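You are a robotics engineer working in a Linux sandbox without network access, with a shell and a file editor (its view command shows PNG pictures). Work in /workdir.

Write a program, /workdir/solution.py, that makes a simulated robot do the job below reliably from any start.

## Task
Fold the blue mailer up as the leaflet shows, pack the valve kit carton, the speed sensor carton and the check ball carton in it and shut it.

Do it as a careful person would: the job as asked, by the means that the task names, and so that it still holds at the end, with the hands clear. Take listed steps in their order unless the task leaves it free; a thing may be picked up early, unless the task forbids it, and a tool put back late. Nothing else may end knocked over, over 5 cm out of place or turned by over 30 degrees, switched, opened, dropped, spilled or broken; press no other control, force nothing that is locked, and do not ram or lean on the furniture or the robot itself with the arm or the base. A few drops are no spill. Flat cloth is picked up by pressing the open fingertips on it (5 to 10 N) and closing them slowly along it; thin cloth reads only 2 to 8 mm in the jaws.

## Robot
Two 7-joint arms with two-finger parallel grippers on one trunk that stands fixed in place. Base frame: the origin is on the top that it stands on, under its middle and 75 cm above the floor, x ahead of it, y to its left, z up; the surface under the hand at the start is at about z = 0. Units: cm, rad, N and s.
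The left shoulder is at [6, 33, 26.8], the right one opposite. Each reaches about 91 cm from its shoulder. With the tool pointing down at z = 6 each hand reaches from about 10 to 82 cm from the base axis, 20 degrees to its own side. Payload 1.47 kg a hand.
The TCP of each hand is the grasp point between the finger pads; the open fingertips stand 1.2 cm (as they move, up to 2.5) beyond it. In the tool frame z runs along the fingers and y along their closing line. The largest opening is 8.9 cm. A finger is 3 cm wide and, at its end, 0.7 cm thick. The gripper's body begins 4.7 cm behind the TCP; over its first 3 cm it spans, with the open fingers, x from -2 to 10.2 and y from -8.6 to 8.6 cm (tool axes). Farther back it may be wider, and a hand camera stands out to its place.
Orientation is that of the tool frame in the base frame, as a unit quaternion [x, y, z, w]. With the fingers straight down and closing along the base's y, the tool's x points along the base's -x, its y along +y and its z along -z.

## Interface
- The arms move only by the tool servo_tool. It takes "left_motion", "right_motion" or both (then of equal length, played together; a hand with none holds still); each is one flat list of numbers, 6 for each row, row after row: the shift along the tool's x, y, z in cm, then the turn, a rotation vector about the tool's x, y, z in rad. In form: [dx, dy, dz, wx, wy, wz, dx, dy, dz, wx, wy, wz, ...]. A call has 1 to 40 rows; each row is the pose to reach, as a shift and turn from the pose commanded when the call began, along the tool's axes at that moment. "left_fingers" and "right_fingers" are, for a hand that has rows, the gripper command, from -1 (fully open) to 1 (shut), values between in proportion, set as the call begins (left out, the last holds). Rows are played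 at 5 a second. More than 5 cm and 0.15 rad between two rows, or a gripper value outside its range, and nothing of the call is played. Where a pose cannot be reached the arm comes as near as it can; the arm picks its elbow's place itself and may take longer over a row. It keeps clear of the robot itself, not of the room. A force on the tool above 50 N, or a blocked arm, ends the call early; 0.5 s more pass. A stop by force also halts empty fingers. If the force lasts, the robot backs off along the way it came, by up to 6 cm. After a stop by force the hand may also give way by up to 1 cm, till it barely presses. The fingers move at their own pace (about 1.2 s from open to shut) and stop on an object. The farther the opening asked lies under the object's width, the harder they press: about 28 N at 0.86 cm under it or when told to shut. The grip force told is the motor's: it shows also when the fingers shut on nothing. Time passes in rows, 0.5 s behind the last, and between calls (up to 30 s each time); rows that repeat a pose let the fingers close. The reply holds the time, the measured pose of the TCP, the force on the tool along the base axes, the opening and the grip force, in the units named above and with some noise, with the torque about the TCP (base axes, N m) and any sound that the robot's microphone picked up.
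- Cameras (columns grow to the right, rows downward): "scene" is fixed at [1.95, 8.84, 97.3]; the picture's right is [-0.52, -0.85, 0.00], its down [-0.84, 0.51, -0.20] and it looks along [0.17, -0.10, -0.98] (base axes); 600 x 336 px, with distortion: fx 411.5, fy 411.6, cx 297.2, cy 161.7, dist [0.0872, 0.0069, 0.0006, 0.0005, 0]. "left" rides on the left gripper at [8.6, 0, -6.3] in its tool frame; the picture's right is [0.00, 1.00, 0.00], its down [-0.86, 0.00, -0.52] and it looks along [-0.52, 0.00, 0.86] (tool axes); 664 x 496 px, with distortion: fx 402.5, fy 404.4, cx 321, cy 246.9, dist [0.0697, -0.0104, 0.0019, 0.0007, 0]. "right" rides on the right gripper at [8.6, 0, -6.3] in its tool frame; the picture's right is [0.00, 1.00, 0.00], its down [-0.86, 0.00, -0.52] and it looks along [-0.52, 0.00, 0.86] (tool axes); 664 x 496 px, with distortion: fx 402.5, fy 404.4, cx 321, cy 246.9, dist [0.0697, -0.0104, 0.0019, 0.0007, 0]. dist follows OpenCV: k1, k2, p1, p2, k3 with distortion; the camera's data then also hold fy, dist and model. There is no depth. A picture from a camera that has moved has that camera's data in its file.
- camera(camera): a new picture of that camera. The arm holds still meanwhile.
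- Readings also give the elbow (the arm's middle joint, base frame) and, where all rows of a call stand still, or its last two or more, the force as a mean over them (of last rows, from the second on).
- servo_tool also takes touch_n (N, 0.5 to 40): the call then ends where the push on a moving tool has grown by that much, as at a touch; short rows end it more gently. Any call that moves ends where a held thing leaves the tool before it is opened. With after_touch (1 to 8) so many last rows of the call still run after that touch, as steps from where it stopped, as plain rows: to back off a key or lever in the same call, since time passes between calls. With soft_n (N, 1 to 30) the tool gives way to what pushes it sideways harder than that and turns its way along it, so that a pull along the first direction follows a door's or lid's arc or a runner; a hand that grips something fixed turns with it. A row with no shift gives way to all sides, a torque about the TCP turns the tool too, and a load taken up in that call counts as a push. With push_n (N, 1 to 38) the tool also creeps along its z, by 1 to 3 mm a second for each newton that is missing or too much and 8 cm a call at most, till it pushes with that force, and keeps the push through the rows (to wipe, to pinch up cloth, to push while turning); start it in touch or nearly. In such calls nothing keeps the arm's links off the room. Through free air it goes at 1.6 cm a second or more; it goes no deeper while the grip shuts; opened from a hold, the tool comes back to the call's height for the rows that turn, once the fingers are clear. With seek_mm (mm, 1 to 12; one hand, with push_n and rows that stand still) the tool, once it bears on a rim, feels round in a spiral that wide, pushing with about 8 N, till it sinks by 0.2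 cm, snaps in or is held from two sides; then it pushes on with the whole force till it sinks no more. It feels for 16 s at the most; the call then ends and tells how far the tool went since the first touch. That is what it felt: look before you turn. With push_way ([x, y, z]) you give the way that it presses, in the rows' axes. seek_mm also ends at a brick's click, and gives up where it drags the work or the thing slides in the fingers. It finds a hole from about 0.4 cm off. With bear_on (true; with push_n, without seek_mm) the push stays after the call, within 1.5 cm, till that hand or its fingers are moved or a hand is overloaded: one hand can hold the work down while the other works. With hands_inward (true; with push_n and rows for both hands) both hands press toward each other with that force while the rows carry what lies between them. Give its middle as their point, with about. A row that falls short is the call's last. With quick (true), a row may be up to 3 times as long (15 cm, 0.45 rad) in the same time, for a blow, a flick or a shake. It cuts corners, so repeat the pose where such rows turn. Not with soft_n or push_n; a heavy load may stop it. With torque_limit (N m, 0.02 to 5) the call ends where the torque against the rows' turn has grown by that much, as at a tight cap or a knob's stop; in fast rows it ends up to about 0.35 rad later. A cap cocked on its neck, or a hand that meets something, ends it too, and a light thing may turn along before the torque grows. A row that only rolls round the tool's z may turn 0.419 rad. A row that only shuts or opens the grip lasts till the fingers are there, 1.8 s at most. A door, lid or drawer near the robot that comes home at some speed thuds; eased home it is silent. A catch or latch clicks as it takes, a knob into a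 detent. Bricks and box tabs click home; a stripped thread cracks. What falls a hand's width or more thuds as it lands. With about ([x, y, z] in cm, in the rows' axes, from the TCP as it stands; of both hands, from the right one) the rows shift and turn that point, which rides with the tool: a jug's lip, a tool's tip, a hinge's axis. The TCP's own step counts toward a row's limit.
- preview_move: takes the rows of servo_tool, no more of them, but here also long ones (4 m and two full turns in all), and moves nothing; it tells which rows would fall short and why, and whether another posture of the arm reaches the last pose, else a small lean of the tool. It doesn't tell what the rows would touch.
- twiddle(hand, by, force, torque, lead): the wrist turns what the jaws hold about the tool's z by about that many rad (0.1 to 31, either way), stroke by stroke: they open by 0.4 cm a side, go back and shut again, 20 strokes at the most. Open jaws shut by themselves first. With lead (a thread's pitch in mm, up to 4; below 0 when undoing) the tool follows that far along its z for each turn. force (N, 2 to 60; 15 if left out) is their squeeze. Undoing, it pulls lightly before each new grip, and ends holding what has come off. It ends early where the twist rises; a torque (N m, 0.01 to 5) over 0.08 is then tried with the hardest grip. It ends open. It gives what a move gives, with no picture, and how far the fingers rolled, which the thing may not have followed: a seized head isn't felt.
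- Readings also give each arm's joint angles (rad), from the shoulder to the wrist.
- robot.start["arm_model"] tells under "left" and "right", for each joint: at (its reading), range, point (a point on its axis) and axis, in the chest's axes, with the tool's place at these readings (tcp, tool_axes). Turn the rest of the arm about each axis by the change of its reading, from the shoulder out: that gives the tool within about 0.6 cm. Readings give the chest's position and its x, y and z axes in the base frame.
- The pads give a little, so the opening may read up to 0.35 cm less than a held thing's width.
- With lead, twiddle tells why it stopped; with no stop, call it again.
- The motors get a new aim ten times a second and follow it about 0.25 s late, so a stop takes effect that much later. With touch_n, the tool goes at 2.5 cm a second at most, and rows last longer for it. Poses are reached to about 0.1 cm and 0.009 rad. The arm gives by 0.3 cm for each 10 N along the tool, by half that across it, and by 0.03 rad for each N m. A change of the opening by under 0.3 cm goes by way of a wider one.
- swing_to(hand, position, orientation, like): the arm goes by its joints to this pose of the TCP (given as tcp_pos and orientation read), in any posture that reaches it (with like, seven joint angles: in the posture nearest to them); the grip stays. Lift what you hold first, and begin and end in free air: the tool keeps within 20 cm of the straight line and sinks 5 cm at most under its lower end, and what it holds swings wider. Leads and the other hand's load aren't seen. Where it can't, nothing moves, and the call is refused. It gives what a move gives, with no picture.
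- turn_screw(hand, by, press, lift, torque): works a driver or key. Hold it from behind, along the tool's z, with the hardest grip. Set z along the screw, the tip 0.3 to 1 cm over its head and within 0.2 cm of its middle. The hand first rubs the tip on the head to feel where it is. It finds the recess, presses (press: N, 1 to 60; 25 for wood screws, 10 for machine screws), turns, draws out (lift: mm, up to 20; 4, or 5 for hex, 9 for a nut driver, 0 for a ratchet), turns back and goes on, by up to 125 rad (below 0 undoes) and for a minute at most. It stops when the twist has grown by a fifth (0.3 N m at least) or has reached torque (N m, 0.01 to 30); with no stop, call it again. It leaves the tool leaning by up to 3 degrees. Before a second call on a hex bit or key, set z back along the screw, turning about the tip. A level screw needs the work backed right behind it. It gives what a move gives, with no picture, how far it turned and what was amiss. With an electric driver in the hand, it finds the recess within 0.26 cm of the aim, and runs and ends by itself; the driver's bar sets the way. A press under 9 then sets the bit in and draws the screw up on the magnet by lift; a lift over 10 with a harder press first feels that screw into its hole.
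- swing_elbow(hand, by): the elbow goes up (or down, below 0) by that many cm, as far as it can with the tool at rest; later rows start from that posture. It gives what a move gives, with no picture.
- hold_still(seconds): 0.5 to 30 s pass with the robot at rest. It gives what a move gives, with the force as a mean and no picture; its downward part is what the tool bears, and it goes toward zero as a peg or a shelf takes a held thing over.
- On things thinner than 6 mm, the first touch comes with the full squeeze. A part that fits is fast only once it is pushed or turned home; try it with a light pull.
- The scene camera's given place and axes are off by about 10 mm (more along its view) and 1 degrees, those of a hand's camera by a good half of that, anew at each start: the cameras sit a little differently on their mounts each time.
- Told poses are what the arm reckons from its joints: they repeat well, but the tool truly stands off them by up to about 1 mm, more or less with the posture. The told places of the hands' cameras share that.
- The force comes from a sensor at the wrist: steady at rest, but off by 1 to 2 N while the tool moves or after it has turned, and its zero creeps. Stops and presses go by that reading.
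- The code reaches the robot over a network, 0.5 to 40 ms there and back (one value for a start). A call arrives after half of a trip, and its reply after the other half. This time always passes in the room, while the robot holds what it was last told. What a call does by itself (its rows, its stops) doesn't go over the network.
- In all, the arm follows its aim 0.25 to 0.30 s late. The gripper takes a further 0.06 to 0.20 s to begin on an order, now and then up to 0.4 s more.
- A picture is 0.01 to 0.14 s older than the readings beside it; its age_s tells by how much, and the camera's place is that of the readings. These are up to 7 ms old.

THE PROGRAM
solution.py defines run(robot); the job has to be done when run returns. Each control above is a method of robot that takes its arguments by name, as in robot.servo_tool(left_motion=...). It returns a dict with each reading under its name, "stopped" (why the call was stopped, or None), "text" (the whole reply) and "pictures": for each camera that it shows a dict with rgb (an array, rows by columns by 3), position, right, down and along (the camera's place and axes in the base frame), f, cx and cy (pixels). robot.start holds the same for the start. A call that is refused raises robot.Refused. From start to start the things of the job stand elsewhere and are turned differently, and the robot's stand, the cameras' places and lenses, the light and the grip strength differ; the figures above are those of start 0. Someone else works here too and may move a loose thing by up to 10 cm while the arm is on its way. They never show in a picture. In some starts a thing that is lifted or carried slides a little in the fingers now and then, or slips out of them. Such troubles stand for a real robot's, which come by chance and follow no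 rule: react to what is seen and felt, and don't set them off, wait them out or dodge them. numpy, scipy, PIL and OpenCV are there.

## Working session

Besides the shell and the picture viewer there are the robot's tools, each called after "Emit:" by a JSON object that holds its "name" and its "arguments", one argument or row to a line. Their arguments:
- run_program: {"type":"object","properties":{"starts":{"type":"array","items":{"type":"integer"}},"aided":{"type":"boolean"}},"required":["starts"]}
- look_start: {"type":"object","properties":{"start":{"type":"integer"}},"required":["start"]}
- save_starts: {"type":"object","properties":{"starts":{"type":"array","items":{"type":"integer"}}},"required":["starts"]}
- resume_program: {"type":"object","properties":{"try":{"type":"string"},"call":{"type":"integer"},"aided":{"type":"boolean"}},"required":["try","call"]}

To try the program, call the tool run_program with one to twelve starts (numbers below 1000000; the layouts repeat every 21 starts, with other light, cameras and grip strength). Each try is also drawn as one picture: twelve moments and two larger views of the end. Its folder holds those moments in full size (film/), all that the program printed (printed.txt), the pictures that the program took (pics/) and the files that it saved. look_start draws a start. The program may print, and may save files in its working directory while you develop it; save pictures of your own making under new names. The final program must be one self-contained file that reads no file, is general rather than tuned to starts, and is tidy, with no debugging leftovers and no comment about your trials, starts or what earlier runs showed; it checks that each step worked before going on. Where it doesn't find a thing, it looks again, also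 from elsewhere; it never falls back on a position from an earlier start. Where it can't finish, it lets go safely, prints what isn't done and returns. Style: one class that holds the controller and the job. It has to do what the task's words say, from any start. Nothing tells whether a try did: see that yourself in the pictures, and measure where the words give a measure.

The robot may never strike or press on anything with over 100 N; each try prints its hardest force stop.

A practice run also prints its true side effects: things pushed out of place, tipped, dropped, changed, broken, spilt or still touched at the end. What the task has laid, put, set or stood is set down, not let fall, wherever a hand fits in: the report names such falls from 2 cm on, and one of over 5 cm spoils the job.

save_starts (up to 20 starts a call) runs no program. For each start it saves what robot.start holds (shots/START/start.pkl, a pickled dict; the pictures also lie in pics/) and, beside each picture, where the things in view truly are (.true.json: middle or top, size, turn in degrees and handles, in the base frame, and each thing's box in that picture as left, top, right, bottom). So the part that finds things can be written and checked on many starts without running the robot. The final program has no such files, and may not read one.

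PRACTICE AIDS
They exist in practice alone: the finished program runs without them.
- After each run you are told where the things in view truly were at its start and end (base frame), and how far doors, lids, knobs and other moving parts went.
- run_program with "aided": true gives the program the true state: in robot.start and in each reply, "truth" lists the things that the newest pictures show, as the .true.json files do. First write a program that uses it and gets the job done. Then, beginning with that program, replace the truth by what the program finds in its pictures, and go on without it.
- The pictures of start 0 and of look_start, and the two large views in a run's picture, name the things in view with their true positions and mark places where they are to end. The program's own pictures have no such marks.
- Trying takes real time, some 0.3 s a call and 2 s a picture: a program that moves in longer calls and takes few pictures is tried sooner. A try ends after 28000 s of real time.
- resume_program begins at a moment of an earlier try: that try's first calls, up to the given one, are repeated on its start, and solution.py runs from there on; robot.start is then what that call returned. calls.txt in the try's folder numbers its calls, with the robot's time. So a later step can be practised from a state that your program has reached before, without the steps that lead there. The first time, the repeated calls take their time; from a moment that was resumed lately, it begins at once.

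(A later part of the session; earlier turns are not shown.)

View /workdir/tmp/m.png

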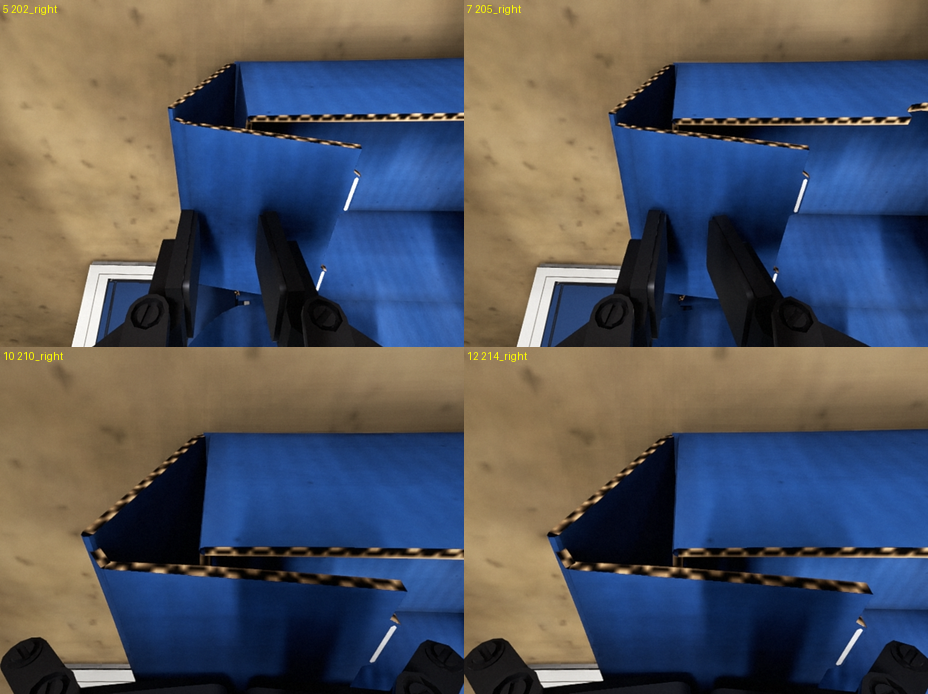

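```bash
cd /workdir; cat dev/lib0.py; ls runs | tail -5
```

```text
import numpy as np, cv2, time
from scipy.spatial.transform import Rotation as Rot, Slerp
np.set_printoptions(precision=2, suppress=True, linewidth=200)
def rz(a): return Rot.from_euler('z', a, degrees=True).as_matrix()
def ry(a): return Rot.from_euler('y', a, degrees=True).as_matrix()
def rx(a): return Rot.from_euler('x', a, degrees=True).as_matrix()
def V(*a): return np.array(a, float)
def tool(cam, tilt=0., toward=0.):
    """fingers down, camera side towards azimuth cam; the body leans by tilt towards azimuth toward"""
    return rz(toward) @ ry(tilt) @ rz(-toward) @ rz(cam) @ np.diag([1., -1., -1.])
def tipz(gap):
    return 1.2 - 4.204 + np.sqrt(5.5**2 - (3.5465 - (8.89 - gap) / 2)**2)
def fcmd(gap): return 1 - 2 * gap / 8.89
_log = open('log.txt', 'w')
_print = print
def print(*a): _print(*a, file=_log, flush=True)
class B:
    loud = 0
    def __init__(s, robot):
        s.r = robot; s.last = robot.start; s.cmd = {}; s.T = {}; s.n = 0
        for h in ('left', 'right'): s.cmd[h] = s.pose(h)
        s.take(s.last)
    def take(s, r):
        t = r.get('truth')
        if t:
            if isinstance(t, dict): t = t['things']
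            for x in t: s.T[x['name'].replace('blue mailer ', '')] = x
            s.new = [x['name'].replace('blue mailer ', '') for x in t]
        if 'blue mailer' in s.T:
            m = s.T['blue mailer']; s.c = V(*m['centre'][:2], 0); s.yaw = m['yaw'] + 90; s.M = rz(s.yaw)
    def W(s, p, R=None):
        q = s.c + s.M @ np.array(p, float)
        return q if R is None else (q, s.M @ R)
    def tip(s, p, R, off=(0, 0, 2.44)):
        q, R = s.W(p, R); return q - R @ np.array(off, float), R
    def look(s, cam='scene'):
        r = s.r.camera(camera=cam); s.n += 1; s.take(r); s.fine()
        m = s.T['blue mailer']
        print(' [%d %s]' % (s.n, cam), m['centre'], m['yaw'], m['tilt'], s.angles())
    def pose(s, h):
        return np.array(s.last[h + '_tcp_pos'], float), Rot.from_quat(s.last[h + '_orientation']).as_matrix()
    def rows(s, h, poses):
        p0, R0 = s.cmd[h]
        return [float(v) for p, R in poses for v in np.r_[R0.T @ (p - p0), Rot.from_matrix(R0.T @ R).as_rotvec()]]
    def line(s, a, b, step=3., turn=.12, n=None):
        w = Rot.from_matrix(a[1].T @ b[1]).as_rotvec()
        n = n or max(1, int(np.ceil(max(np.linalg.norm(b[0] - a[0]) / step, np.linalg.norm(w) / turn))))
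        return [(a[0] + (b[0] - a[0]) * k / n, a[1] @ Rot.from_rotvec(w * k / n).as_matrix()) for k in range(1, n + 1)]
    def path(s, h, way, step=3.):
        ps = [s.cmd[h]]
        for w in way: ps += s.line(ps[-1], w, step)
        return ps[1:]
    def play(s, paths, fingers={}, tag='', **kw):
        n = max(len(p) for p in paths.values())
        paths = {h: p + [p[-1]] * (n - len(p)) for h, p in paths.items()}
        for i in range(0, n, 40):
            a = {h + '_motion': s.rows(h, p[i:i + 40]) for h, p in paths.items()}
            for h, f in fingers.items(): a[h + '_fingers'] = float(f)
            s.last = s.r.servo_tool(**a, **kw); s.n += 1
            for h, p in paths.items():
                s.cmd[h] = p[i:i + 40][-1]
                if s.last['stopped'] or 'push_n' in kw: s.cmd[h] = s.pose(h)
            if s.last['stopped']: break
        for h in (paths if tag or s.loud else []):
            p, R = s.pose(h)
            t = s.M.T @ (p + R @ V(0, 0, tipz(s.last[h + '_finger_gap'])) - s.c)
            print(s.n, tag, h[0], 'tip', t, 'err', s.M.T @ (p - paths[h][-1][0]), 'F', s.M.T @ V(*s.last[h + '_ft_force']), 'gap', s.last[h + '_finger_gap'], (s.last['stopped'] or '')[:70].replace('the force on the tool changed by as much as','TOUCH'))
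        for l in s.last['text'].split('\n'):
            if not l.startswith(('stop', 't:', 'left_', 'right_', 'chest', 'left joints', 'right joints', 'truth')): print('    >', l[:300])
        if 'out of reach' in s.last['text'] and not getattr(s, 'lax', 0): s.J(); s.look(); raise SystemExit
        return s.last
    def go(s, h, *way, step=3., f=None, **kw):
        return s.play({h: s.path(h, way, step)}, {} if f is None else {h: f}, **kw)
    def by(s, h, d, **kw):
        return s.go(h, (s.cmd[h][0] + s.M @ np.array(d, float), s.cmd[h][1]), **kw)
    def grip(s, h, f, n=1):
        return s.play({h: [s.cmd[h]] * n}, {h: f})
    def swing(s, h, pose, like=None):
        p, R = pose
        kw = {} if like is None else {'like': [float(v) for v in like]}
        s.last = s.r.swing_to(hand=h, position=[float(v) for v in p], orientation=[float(v) for v in Rot.from_matrix(R).as_quat()], **kw); s.n += 1
        s.cmd[h] = s.pose(h)
        print(s.n, 'swing', h, s.cmd[h][0] - p, s.last['stopped'], s.last[h+'_joint angles'])
    def press(s, h, n, **kw):
        return s.play({h: [s.cmd[h]] * 8}, push_n=n, bear_on=True, push_way=[float(v) for v in s.cmd[h][1].T @ V(0, 0, -1)], tag='press', **kw)
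    def fine(s):
        P = {'left lid wing': (16.78, 8.2), 'tuck flap': (22.16, 0), 'lid': (11.7, 0), 'back wall': (5.4, 0), 'right lid wing': (16.78, -8.2), 'left outer wall': (0, 9.3), 'right outer wall': (0, -9.3), 'front wall': (-5.4, 0),
             'left back ear': (8.62, 9), 'right back ear': (8.62, -9), 'left inner wall': (0, 16.32), 'right inner wall': (0, -16.32)}
        a = [(0, 0)]; q = [s.T['blue mailer']['centre'][:2]]
        for n in s.new:
            if n in P and abs(s.T[n]['pivot'][2] - .2) < .11 and np.linalg.norm(s.W([*P[n], 0])[:2] - s.T[n]['pivot'][:2]) < .5: a.append(P[n]); q.append(s.T[n]['pivot'][:2])
        a = np.array(a) @ [1, 1j]; q = np.array(q) @ [1, 1j]
        if len(a) > 3:
            z = np.vdot(a - a.mean(), q - q.mean()); z /= abs(z); c = q.mean() - z * a.mean()
            s.c = V(c.real, c.imag, 0); s.yaw = np.degrees(np.angle(z)); s.M = rz(s.yaw)
    def home(s):
        s.go('left', (V(30, 22, 30), s.cmd['left'][1]), f=1)
        s.go('right', (V(30, -22, 30), s.cmd['right'][1]), f=1)
        s.swing('left', (V(30, 22, 28), tool(0)), like=[0.5, -0.5, 0, 2.3, 0, 1.3, 0])
        s.swing('right', (V(30, -22, 28), tool(0)), like=[0.5, -0.5, 0, 2.3, 0, 1.3, 0])
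    def shift(s, h, c, yaw, step=1., **kw):
        p, R = s.cmd[h]; M = rz(yaw)
        return s.go(h, (V(*c, 0) + M @ s.M.T @ (p - s.c), M @ s.M.T @ R), step=step, **kw)
    def sync(s, h):
        if np.linalg.norm(s.cmd[h][0] - s.pose(h)[0]) > .15: s.cmd[h] = s.pose(h)
    def F(s, h): return s.M.T @ V(*s.last[h + '_ft_force'])
    def T_(s, h, *way, step=2., off=(0, 0, 2.44), **kw):
        return s.go(h, *[s.tip(p, R, off) for p, R in way], step=step, **kw)
    def turn(s, h, cam):
        p, R = s.cmd[h]; x = R.T @ s.M @ rz(cam)[:, 0]; a = np.arctan2(x[1], x[0]); j = s.last[h + '_joint angles'][6]
        a = min((a, a - 2 * np.pi, a + 2 * np.pi), key=lambda t: abs(j + (t if h == 'right' else -t)))
        n = int(abs(a) / .4) + 1
        s.play({h: [(p, R @ rz(np.degrees(a * k / n))) for k in range(1, n + 1)]}, tag='turn') if abs(a) < 3 else [s.play({h: [(p, s.cmd[h][1] @ rz(np.degrees(a / 2 * k / (n // 2 + 1)))) for k in range(1, n // 2 + 2)]}, tag='turn') for _ in (0, 1)]
    def pre(s, h, *way, step=1.):
        ps = s.path(h, [s.tip(p, R) for p, R in way], step)
        while len(ps) > 40: step *= 1.3; ps = s.path(h, [s.tip(p, R) for p, R in way], step)
        r = s.r.preview_move(**{h + '_motion': s.rows(h, ps)}); s.n += 1
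        t = r['text']; import re; m = re.search(r'rows? (\d+)', t)
        if m: p, R = ps[int(m.group(1)) - 1]; print(s.n, 'pre', h[0], s.M.T @ (p + R[:, 2] * 2.44 - s.c), t[:260].replace('\n', ' '))
        else: print(s.n, 'pre', h[0], t[:100].replace('\n', ' '))
    def J(s): print('   J', V(*s.last['left_joint angles']), V(*s.last['right_joint angles']))
    def hold(s, h, p, R, gap=0, via=10, N=12):
        o = (0, 0, tipz(gap))
        s.go(h, s.tip([p[0], p[1], via], R, o), s.tip([p[0], p[1], 1.8], R, o), f=fcmd(gap))
        s.by(h, [0, 0, -2], touch_n=3, step=.4)
        s.press(h, N)
    def up(s, h, z=6):
        s.cmd[h] = s.pose(h); q = (s.cmd[h][0] + V(0, 0, z), s.cmd[h][1])
        if s.go(h, q)['stopped']: s.go(h, q)
    def bite(s, h, edge, out, L, R, half=1.5, top=80, pre=.7, via=8):
        out = V(*out, 0); e = V(*edge, 0) + out * (half + .7)
        s.go(h, s.tip(e + V(0, 0, via), R), s.tip(e + V(0, 0, .9), R), f=1)
        s.by(h, [0, 0, -2], touch_n=2, step=.3)
        s.by(h, -2 * out, touch_n=2.5, step=.2)
        p0, R0 = s.cmd[h]
        def at(d, z): return p0 + s.M @ (out * d + V(0, 0, z)), R0
        def arc(a): a = np.radians(a); return at((L - pre) * np.cos(a) - L, (L - pre) * np.sin(a))
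        s.play({h: [arc(0)] * 2}, tag='pre')
        s.play({h: [arc(a) for a in (2, 5, 9, 13, 17, 21, 25, 29, 33)]}, tag='bite'); s.look()
        s.play({h: [at(-.4, 3), at(.8, 3), at(.8, 1.5), at(.8, .15), at(.4, .15)]}); s.look()
        def arc(a): a = np.radians(a); return at(L * (np.cos(a) - 1) + .15 * np.sin(a), max(.15, L * np.sin(a) - 1.3 + .5 * min(a, 1)))
        s.play({h: [arc(a) for a in np.arange(10, top + 1, 5)]}, tag='bite2'); s.look()
    def nip(s, h, edge, out, L, R, gap=8.89, pre=.6, via=8, top=40):
        """pad of the outer finger lifts an edge; returns at(d, z) for that pad's tip"""
        out = V(*out, 0); o = V(0, np.sign((s.M @ out) @ (s.M @ R)[:, 1]) * gap / 2, tipz(gap)); e = V(*edge, 0) + out * .7
        s.go(h, s.tip(e + V(0, 0, via), R, o), s.tip(e + V(0, 0, .9), R, o), f=fcmd(gap))
        s.by(h, [0, 0, -2], touch_n=2, step=.3)
        s.by(h, -2 * out, touch_n=2.5, step=.2)
        p0, R0 = s.cmd[h]; print('edge found at', s.M.T @ (p0 + R0 @ o - s.c))
        def at(d, z): return p0 + s.M @ (out * d + V(0, 0, z)), R0
        def arc(a): a = np.radians(a); return at((L - pre) * np.cos(a) - L, (L - pre) * np.sin(a))
        s.play({h: [arc(0)] * 2}, tag='pre')
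        s.play({h: [arc(a) for a in (2, 5, 9, 13, 17, 21, 25, 29, 33)]}, tag='bite'); s.look()
        s.play({h: [at(-.4, 3), at(.8, 3), at(.8, 1.5), at(.8, .15), at(.4, .15)]})
        def arc(a): a = np.radians(a); return at(L * (np.cos(a) - 1) + .15 * np.sin(a), max(.15, L * np.sin(a) - 1.3 + .5 * min(a, 1)))
        s.play({h: [arc(a) for a in np.arange(10, top + 1, 5)]}, tag='bite2'); s.look()
        return at
    def park(s, h, name, xy, cam=None):
        t = s.T[name + ' carton']; a = (t['yaw'] + 90) % 180 - 90
        R = tool(a); p = V(*t['centre'][:2], 2.8); up = V(0, 0, 8)
        s.go(h, (p + up, R), (p, R), f=fcmd(6.5), step=2.5)
        s.grip(h, fcmd(t['size'][1] - .6), 4)
        q = V(*xy, 2.85); R2 = tool(0)
        s.go(h, (p + up, R), (q + up, R2), (q, R2), step=2)
        s.grip(h, fcmd(6.5), 3); s.go(h, (q + 2 * up, R2))
    def carry(s, c, yaw):
        R = {'left': tool(90), 'right': tool(-90)}; S = {'left': 1, 'right': -1}
        s.play({h: [*s.path(h, [s.tip([24.2, S[h] * 10.3, 12], R[h]), s.tip([24.2, S[h] * 10.3, 1], R[h])])] for h in R}, {'left': 1, 'right': 1})
        s.play({h: s.path(h, [s.tip([24.2, S[h] * 10.3, .12], R[h])], .3) for h in R})
        s.play({h: s.path(h, [s.tip([24.2, S[h] * 9.05, .12], R[h])], .3) for h in R}, tag='squeeze')
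        c0, y0 = s.c.copy(), s.yaw; P = {h: [] for h in R}
        n = int(np.linalg.norm(V(*c, 0) - c0) + abs(yaw - y0) / 2 + 2)
        for k in range(1, n + 1):
            s.c = c0 + (V(*c, 0) - c0) * k / n; s.yaw = y0 + (yaw - y0) * k / n; s.M = rz(s.yaw)
            for h in R: P[h].append(s.tip([24.2, S[h] * 9.05, .12], R[h]))
        s.play(P, tag='carry')
        s.play({h: s.path(h, [s.tip([24.2, S[h] * 10.3, .2], R[h]), s.tip([24.2, S[h] * 10.3, 10], R[h])]) for h in R})
    def ratchet(s, h, edge, out, L, R, gap=8.89, pre=.6, via=8, top=88):
        """pad of the outer finger lifts an edge in two goes; returns at(d, z) for that pad's tip"""
        out = V(*out, 0); o = V(0, np.sign((s.M @ out) @ (s.M @ R)[:, 1]) * gap / 2, tipz(gap)); e = V(*edge, 0) + out * .7
        s.go(h, s.tip(e + V(0, 0, via), R, o), s.tip(e + V(0, 0, .9), R, o), f=fcmd(gap))
        s.by(h, [0, 0, -2], touch_n=2, step=.3)
        z0 = s.cmd[h][0][2]
        for rho, angles in ((0, (2, 5, 9, 13, 17, 21, 25, 29, 33)), (7, (9, 12, 16, 20, 25, 30, 36, 42, 48, 54, 60, 67, 74, 81, 88))):
            s.by(h, -2 * out, touch_n=2.5, step=.2)
            p0, R0 = s.cmd[h]; p0 = V(*p0[:2], z0); print('edge found at', s.M.T @ (p0 + R0 @ o - s.c))
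            def at(d, z): return p0 + s.M @ (out * d + V(0, 0, z)), R0
            def arc(a):
                r = L - pre * np.interp(a, [25, 60], [1, .3]); t = np.radians(a); t0 = np.radians(rho)
                return at(r * np.cos(t) - L * np.cos(t0), max(0, r * np.sin(min(t, 1.0)) - L * np.sin(t0)))
            s.play({h: [arc(rho)] * 2}, tag='pre')
            s.play({h: [arc(a) for a in angles if a <= top]}, tag='bite'); s.look()
            if rho == 0: s.play({h: [at(-.4, 3), at(.6, 3), at(.6, 1.5), at(.6, .3), at(.6, 0)]}); s.look()
        return at
    def push(s, h, n, way, rows=6, **kw):
        return s.play({h: [s.cmd[h]] * rows}, push_n=n, push_way=[float(v) for v in s.cmd[h][1].T @ s.M @ V(*way)], tag='push', **kw)
    def lift(s, h, edge, out, L, R, N=6, via=8, top=88, half=1.5):
        out = V(*out, 0); e = V(*edge, 0) + out * (half + .6)
        s.go(h, s.tip(e + V(0, 0, via), R), s.tip(e + V(0, 0, .9), R), f=1)
        s.by(h, [0, 0, -2], touch_n=2, step=.3)
        home = s.cmd[h]
        for rho, angles in ((0, (2, 5, 9, 13, 17, 21, 25, 29, 33)), (7, (9, 12, 16, 20, 25, 30, 36, 42, 48, 54, 60, 67, 74, 81, 88))):
            if rho == 0:
                s.push(h, N, -out)
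                p0, R0 = s.cmd[h]; pre = N / 15; p0 = p0 + s.M @ out * 0; s.cmd[h] = (p0 - s.M @ out * pre, R0)
            def at(d, z): return p0 + s.M @ (out * d + V(0, 0, z)), R0
            def arc(a):
                r = L - pre * np.interp(a, [25, 60], [1, .3]); t = np.radians(a); t0 = np.radians(rho)
                return at(r * np.cos(t) - L * np.cos(t0), max(0, r * np.sin(min(t, 1.0)) - L * np.sin(t0)))
            if rho: s.play({h: [arc(rho)] * 2}, tag='pre')
            s.play({h: [arc(a) for a in angles if a <= top]}, tag='bite'); s.look()
            if rho == 0: s.play({h: [at(-.4, 3), at(.6, 3), at(.6, 1.5), at(.6, .3), at(.6, 0)]}, tag='down'); s.look()
    def angles(s):
        o = []; s.old = getattr(s, 'old', {})
        for n in s.new:
            if 'now' in s.T[n] and abs(s.T[n]['now'] - s.old.get(n, 0)) > 1.5:
                s.old[n] = s.T[n]['now']; o.append('%s %.0f' % (n.replace('left ', 'L').replace('right ', 'R').replace(' wall', '').replace('tuck ', '').replace('lid w', 'w'), s.old[n]))
        return ', '.join(o)
    def lift(s, h, edge, out, L, R, N=7, via=8, top=88, half=1.5):
        out = V(*out, 0); e = V(*edge, 0) + out * (half + .6)
        s.go(h, s.tip(e + V(0, 0, via), R), s.tip(e + V(0, 0, .9), R), f=1)
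        s.by(h, [0, 0, -2], touch_n=2, step=.3)
        s.push(h, N, -out)
        p0, R0 = s.cmd[h]; way = [float(v) for v in R0.T @ s.M @ -out]
        def at(d, z): return p0 + s.M @ (out * d + V(0, 0, z)), R0
        def arc(a, rho=0):
            t = np.radians(a); t0 = np.radians(rho)
            return at(L * (np.cos(t) - np.cos(t0)), max(0, L * (np.sin(min(t, 1.0)) - np.sin(t0))))
        s.play({h: [arc(a) for a in (3, 7, 12, 17, 22, 27, 32, 37)]}, push_n=N, push_way=way, tag='bite'); s.look()
        s.play({h: [at(-.4, 3.5), at(.6, 3.5), at(.6, 1.5), at(.6, .3), at(.6, 0)]}, tag='down'); s.look()
        s.sync(h)
        s.play({h: [arc(a, 7) for a in (7, 12, 16, 20, 25, 30, 36, 42, 48, 54, 60, 67, 74, 81, 88) if a <= top]}, tag='bite2') if 0 else 0
        return at
    def lift(s, h, edge, out, L, R, N=6, via=8, top=88, half=1.5):
        out = V(*out, 0); e = V(*edge, 0) + out * (half + .6)
        s.go(h, s.tip(e + V(0, 0, via), R), s.tip(e + V(0, 0, .9), R), f=1)
        s.by(h, [0, 0, -2], touch_n=2, step=.3)
        s.push(h, N, -out)
        p0, R0 = s.cmd[h]; way = [float(v) for v in R0.T @ s.M @ -out]
        def at(d, z): return p0 + s.M @ (out * d + V(0, 0, z)), R0
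        def arc(a, rho=0):
            t = np.radians(a); t0 = np.radians(rho)
            return at(L * (np.cos(t) - np.cos(t0)), max(0, L * (np.sin(min(t, 1.0)) - np.sin(t0))))
        s.play({h: [arc(a) for a in (3, 7, 12, 17, 22, 27, 32, 37)]}, push_n=N, push_way=way, tag='bite'); s.look()
        return at
    def lift(s, h, edge, out, L, R, N=7, via=8, top=88, half=1.5, off=(0, 0, 2.44), f=1):
        out = V(*out, 0); e = V(*edge, 0) + out * (half + .6)
        s.sync(h)
        s.go(h, s.tip(e + V(0, 0, via), R, off), s.tip(e + V(0, 0, .9), R, off), f=f)
        s.by(h, [0, 0, -2], touch_n=2, step=.3)
        s.push(h, N, -out, rows=8)
        p0, R0 = s.cmd[h]
        def at(d, z): return p0 + s.M @ (out * d + V(0, 0, z)), R0
        def arc(a, rho=0, pre=0):
            t = np.radians(a); t0 = np.radians(rho)
            return at((L - pre) * np.cos(t) - L * np.cos(t0), max(0, (L - pre) * np.sin(min(t, 1.0)) - L * np.sin(t0)))
        s.play({h: [arc(a, 0, min(.15, a / 60)) for a in [*np.arange(1.2, 15, 1.2), *np.arange(16, 37, 2)]]}, tag='bite'); s.look()
        s.play({h: [at(-.4, 3.5), at(.8, 3.5), at(.8, 1.5), at(.8, .2)]}); s.look()
        s.sync(h)
        s.play({h: [at(.1, .1)] + [arc(a, 10, .25) for a in (10, 13, 16, 20, 25, 30, 36, 42, 48, 54, 60, 67, 74, 81, 88) if a <= top]}, tag='bite2'); s.look()
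        return at
    def ratchet(s, h, edge, out, L, R, gap=8.89, N=9, via=8, top=88):
        out = V(*out, 0); o = V(0, np.sign((s.M @ out) @ (s.M @ R)[:, 1]) * gap / 2, tipz(gap)); e = V(*edge, 0) + out * .6
        s.sync(h)
        s.go(h, s.tip(e + V(0, 0, via), R, o), s.tip(e + V(0, 0, .9), R, o), f=fcmd(gap))
        s.by(h, [0, 0, -2], touch_n=2, step=.3)
        s.push(h, N, -out, rows=6)
        p0, R0 = s.cmd[h]; way = [float(v) for v in R0.T @ s.M @ -out]
        def at(d, z): return p0 + s.M @ (out * d + V(0, 0, z)), R0
        def arc(a, rho=0, pre=0):
            t = np.radians(a); t0 = np.radians(rho)
            return at((L - pre) * np.cos(t) - L * np.cos(t0), max(0, (L - pre) * np.sin(min(t, 1.0)) - L * np.sin(t0)))
        pre = lambda a: np.interp(a, [0, 4, 36], [0, .22, .5])
        s.play({h: [arc(a, 0, pre(a)) for a in (2, 4, 7, 10, 13)]}, tag='bite'); s.look()
        s.play({h: [arc(a, 0, pre(a)) for a in (16, 20, 24, 28, 32, 36)]}, tag='bite'); s.look()
        s.play({h: [at(-.2, 3.3), at(1, 3.3), at(1, 1.5), at(1, .4)]}); s.look()
        s.sync(h)
        s.play({h: [at(.4, .05)] + [arc(a, 7, .4) for a in (7, 9, 12, 16, 20, 25, 30, 36, 42, 48, 54, 60, 67, 74, 81, 88) if a <= top]}, tag='bite2'); s.look()
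    def guard(s, d=1.):
        c = s.c; s.look()
        if np.linalg.norm(s.c - c) > d: print('MOVED'); raise SystemExit
    def ear(s, h, e, top=137, lean=34):
        sg = 1 if h == 'left' else -1
        R = tool(90 * sg, lean, (108 if e > 0 else 85) * sg)
        def at(P): return V(P[0] * e, P[1] * sg, P[2]) + 1.5 * R[:, 0], R
        def arc(phi):
            t = np.radians(phi); r = np.interp(phi, [0, 60, 110], [3.2, 3.6, 4.2])
            return at([5.4 - r * np.sin(t) + .15 * np.cos(t) + .7 * np.clip(2 * np.cos(t), -1, 1), 9 + r * np.cos(t) + .15 * np.sin(t), 2.6])
        s.T_(h, at([0, 17, 8]), at([10.5, 17, 4]), at([10.5, 11.6, 2.6]), f=1, step=3)
        s.T_(h, *[arc(a) for a in np.arange(0, top, 10)], arc(top), tag='ear', step=1); s.guard()
        s.T_(h, arc(110), arc(90), at([1.5, 13, 3.5]), at([0, 17, 8])); s.guard()
    def ear(s, h, e, top=137):
        sg = 1 if h == 'left' else -1
        R = tool(90 * sg, 34, 108 * sg) if e > 0 else tool(90 * sg)
        z = 2.6 if e > 0 else 3.2
        def at(P, R=R): return V(P[0] * e, P[1] * sg, P[2]) + 1.5 * R[:, 0], R
        def arc(phi):
            t = np.radians(phi); r = np.interp(phi, [0, 60, 110], [3.2, 3.6, 4.2])
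            return at([5.4 - r * np.sin(t) + .15 * np.cos(t) + .7 * np.clip(2 * np.cos(t), -1, 1), 9 + r * np.cos(t) + .15 * np.sin(t), z])
        if e > 0: s.T_(h, at([8, 19, 10], tool(90 * sg)), at([10.5, 16, 5], tool(90 * sg, 17, 85 * sg)), at([10.5, 14, 3], tool(90 * sg, 34, 95 * sg)), at([10.5, 11.6, z]), f=1, step=3)
        else: s.T_(h, at([10.5, 11.6, 9]), at([10.5, 11.6, z]), f=1, step=3)
        s.J()
        s.T_(h, *[arc(a) for a in np.arange(0, top, 10)], arc(top), tag='ear', step=1); s.guard(); s.J()
        s.T_(h, arc(110), arc(90), at([1.5, 13, 3.5]))
        if e > 0: s.T_(h, at([1.5, 15, 5], tool(90 * sg, 30, 85 * sg)), at([0, 18, 7], tool(90 * sg, 15, 70 * sg)), at([-2, 19, 9], tool(90 * sg)))
        else: s.T_(h, at([1.5, 17, 9]))
        s.guard()
    def take_front(s, h):
        sg = 1 if h == 'left' else -1
        s.sync(h); s.T_(h, ([-5.5, 6.3 * sg, 11], tool(90 * sg)), ([-5.45, 6.3 * sg, 2.5], tool(90 * sg)), f=fcmd(4)); s.grip(h, 1, 5); s.by(h, [0, 0, 0], tag='pinch'); s.guard()
    def leave(s, h):
        sg = 1 if h == 'left' else -1
        s.grip(h, fcmd(3), 3); s.by(h, [0, 0, 7]); s.T_(h, ([-4, 17 * sg, 12], tool(90 * sg)), step=3)
    def roll(s, h, top=40):
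        sg = -1 if h == 'left' else 1
        p, R = s.cmd[h]; o = s.W([0, 9.3 * sg, 0])
        def at(a):
            Q = s.M @ rx(-a * sg) @ s.M.T; return o + Q @ (p - o), Q @ R
        s.play({h: [at(a) for a in np.arange(4, top + 1, 4)]}, tag='roll'); c = s.c, s.M; s.look(); s.c, s.M = c
        s.play({h: [at(a) for a in np.arange(top - 4, -1, -4)]}, tag='roll'); s.look()
    def side(s, h):
        sg = 1 if h == 'left' else -1
        R = tool(180, 6, 180)
        def at(w, z, g=5.8): return s.tip([0, sg * (w + g / 2), z], R, (0, 0, tipz(g)))
        def up(a): t = np.radians(a); return at(10 + 13 * np.cos(t) + .15 * np.sin(t), max(.6, 13 * np.sin(t) - np.interp(a, [30, 70], [1.5, 1.2])))
        def over(a, r=4.6):
            t = np.radians(a); return at(10 - .68 * np.sin(t / 2) - r * np.sin(t) + .15 * np.cos(t), 6.5 + .68 * np.cos(t / 2) + r * np.cos(t) + .15 * np.sin(t))
        name = ('left' if sg > 0 else 'right') + ' inner wall'
        s.look(h); t0 = np.degrees(np.arcsin((s.T[name]['centre'][2] - .15) / 10.1)); print('rest', t0)
        z = 13 * np.sin(np.radians(t0)) - 1.3; w = 10 + 13 * np.cos(np.radians(t0))
        s.go(h, at(w + 1.5, z + 3), at(w + 1.5, z), f=fcmd(5.8)); s.J()
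        s.go(h, at(w + .2, z), *[up(a) for a in np.arange(t0 + 3, 46, 5)], tag='up', step=1); s.guard()
        if s.T[name]['centre'][2] < 5: raise SystemExit
        s.go(h, *[up(a) for a in range(50, 91, 5)], tag='up'); s.guard()
        s.go(h, *[over(a) for a in range(10, 51, 10)], tag='over'); s.guard()
        s.go(h, *[over(a) for a in range(60, 91, 10)], tag='over'); s.guard(); s.look(h)
        s.go(h, at(4.6, 6), at(4.4, 5.3), step=.5, tag='down'); s.guard(); s.look(h); s.J()
        s.go(h, at(4.3, 4.5), step=.5, tag='down'); s.guard()
        s.go(h, at(5.05, 4.5, 4.3), f=fcmd(4.3)); s.grip(h, fcmd(4.3), 2); s.guard()
        s.go(h, at(5.2, 2.6, 4.3), at(6, 1.5, 4.3), at(6.85, 1.2, 4.3), step=.5, tag='down'); s.guard(); s.look(h)
        s.go(h, at(8.5, 1.2, 1), f=1); s.play({h: [s.cmd[h]] * 5}, tag='shut'); s.guard(); s.look(h)
    def side(s, h, t0=21, g=2.8):
        sg = 1 if h == 'left' else -1
        R = tool(180, 6, 180)
        def at(w, z, g=g): return s.tip([0, sg * (w + g / 2), z], R, (0, 0, tipz(g)))
        def up(a): t = np.radians(a); return at(10 + 13 * np.cos(t) + .15 * np.sin(t), max(.6, 13 * np.sin(t) - np.interp(a, [30, 70], [1.5, 1.2])))
        def over(a, r=4.):
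            t = np.radians(a); return at(10 - .68 * np.sin(t / 2) - r * np.sin(t) + .15 * np.cos(t), 6.5 + .68 * np.cos(t / 2) + r * np.cos(t) + .15 * np.sin(t))
        z = 13 * np.sin(np.radians(t0)) - 1.3; w = 10 + 13 * np.cos(np.radians(t0))
        s.go(h, at(w + 1.5, z + 3), at(w + 1.5, z), f=fcmd(g))
        s.go(h, at(w + .2, z), *[up(a) for a in np.arange(t0 + 3, 91, 5)], up(90), tag='up', step=1); s.guard()
        s.go(h, *[over(a) for a in range(10, 91, 10)], tag='over'); s.guard()
        s.go(h, at(8.6, 7.2), at(8.6, 6.5), at(8.6, 6.5), step=.4, tag='strip'); s.guard(); s.look(h)
        s.go(h, at(7.6, 6.3), at(7.2, 5.5), step=.3, tag='down'); s.guard(); s.look(h)
        s.go(h, at(6.9, 4), step=.4, tag='down'); s.guard()
        s.go(h, at(7.1, 2.5), at(7.5, 1.2), step=.4, tag='down'); s.guard(); s.look(h)
        s.go(h, at(8.5, 1.2, 1), f=1); s.play({h: [s.cmd[h]] * 5}, tag='shut'); s.guard(); s.look(h)
047_start0
048_start0
049_start0
050_start0
051_start0
```

```bash
cd /workdir; cat dev/x; cat dev/l; ls start0/pics; ls runs/049_start0 runs/049_start0/pics
```

```text
#!/bin/bash
cd /workdir; cat dev/lib0.py > solution.py; cat >> solution.py; python3 -m py_compile solution.py
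#!/bin/bash
d=$(ls -d /workdir/runs/* | tail -1); echo $d; date +%T; cat $d/log.txt | ${1:-cat}
000_left.json
000_left.png
000_right.json
000_right.png
000_scene.json
000_scene.png
runs/049_start0:
calls.txt
film
film.png
log.txt
pics
printed.txt
solution.py

runs/049_start0/pics:
192_right.json
192_right.png
193_scene.json
193_scene.png
194_right.json
194_right.png
197_scene.json
197_scene.png
199_scene.json
199_scene.png
201_scene.json
201_scene.png
203_scene.json
203_scene.png
204_right.json
204_right.png
206_scene.json
206_scene.png
207_right.json
207_right.png
209_scene.json
209_scene.png
212_scene.json
212_scene.png
214_scene.json
214_scene.png
215_right.json
215_right.png
218_scene.json
218_scene.png
219_right.json
219_right.png
221_scene.json
221_scene.png
```

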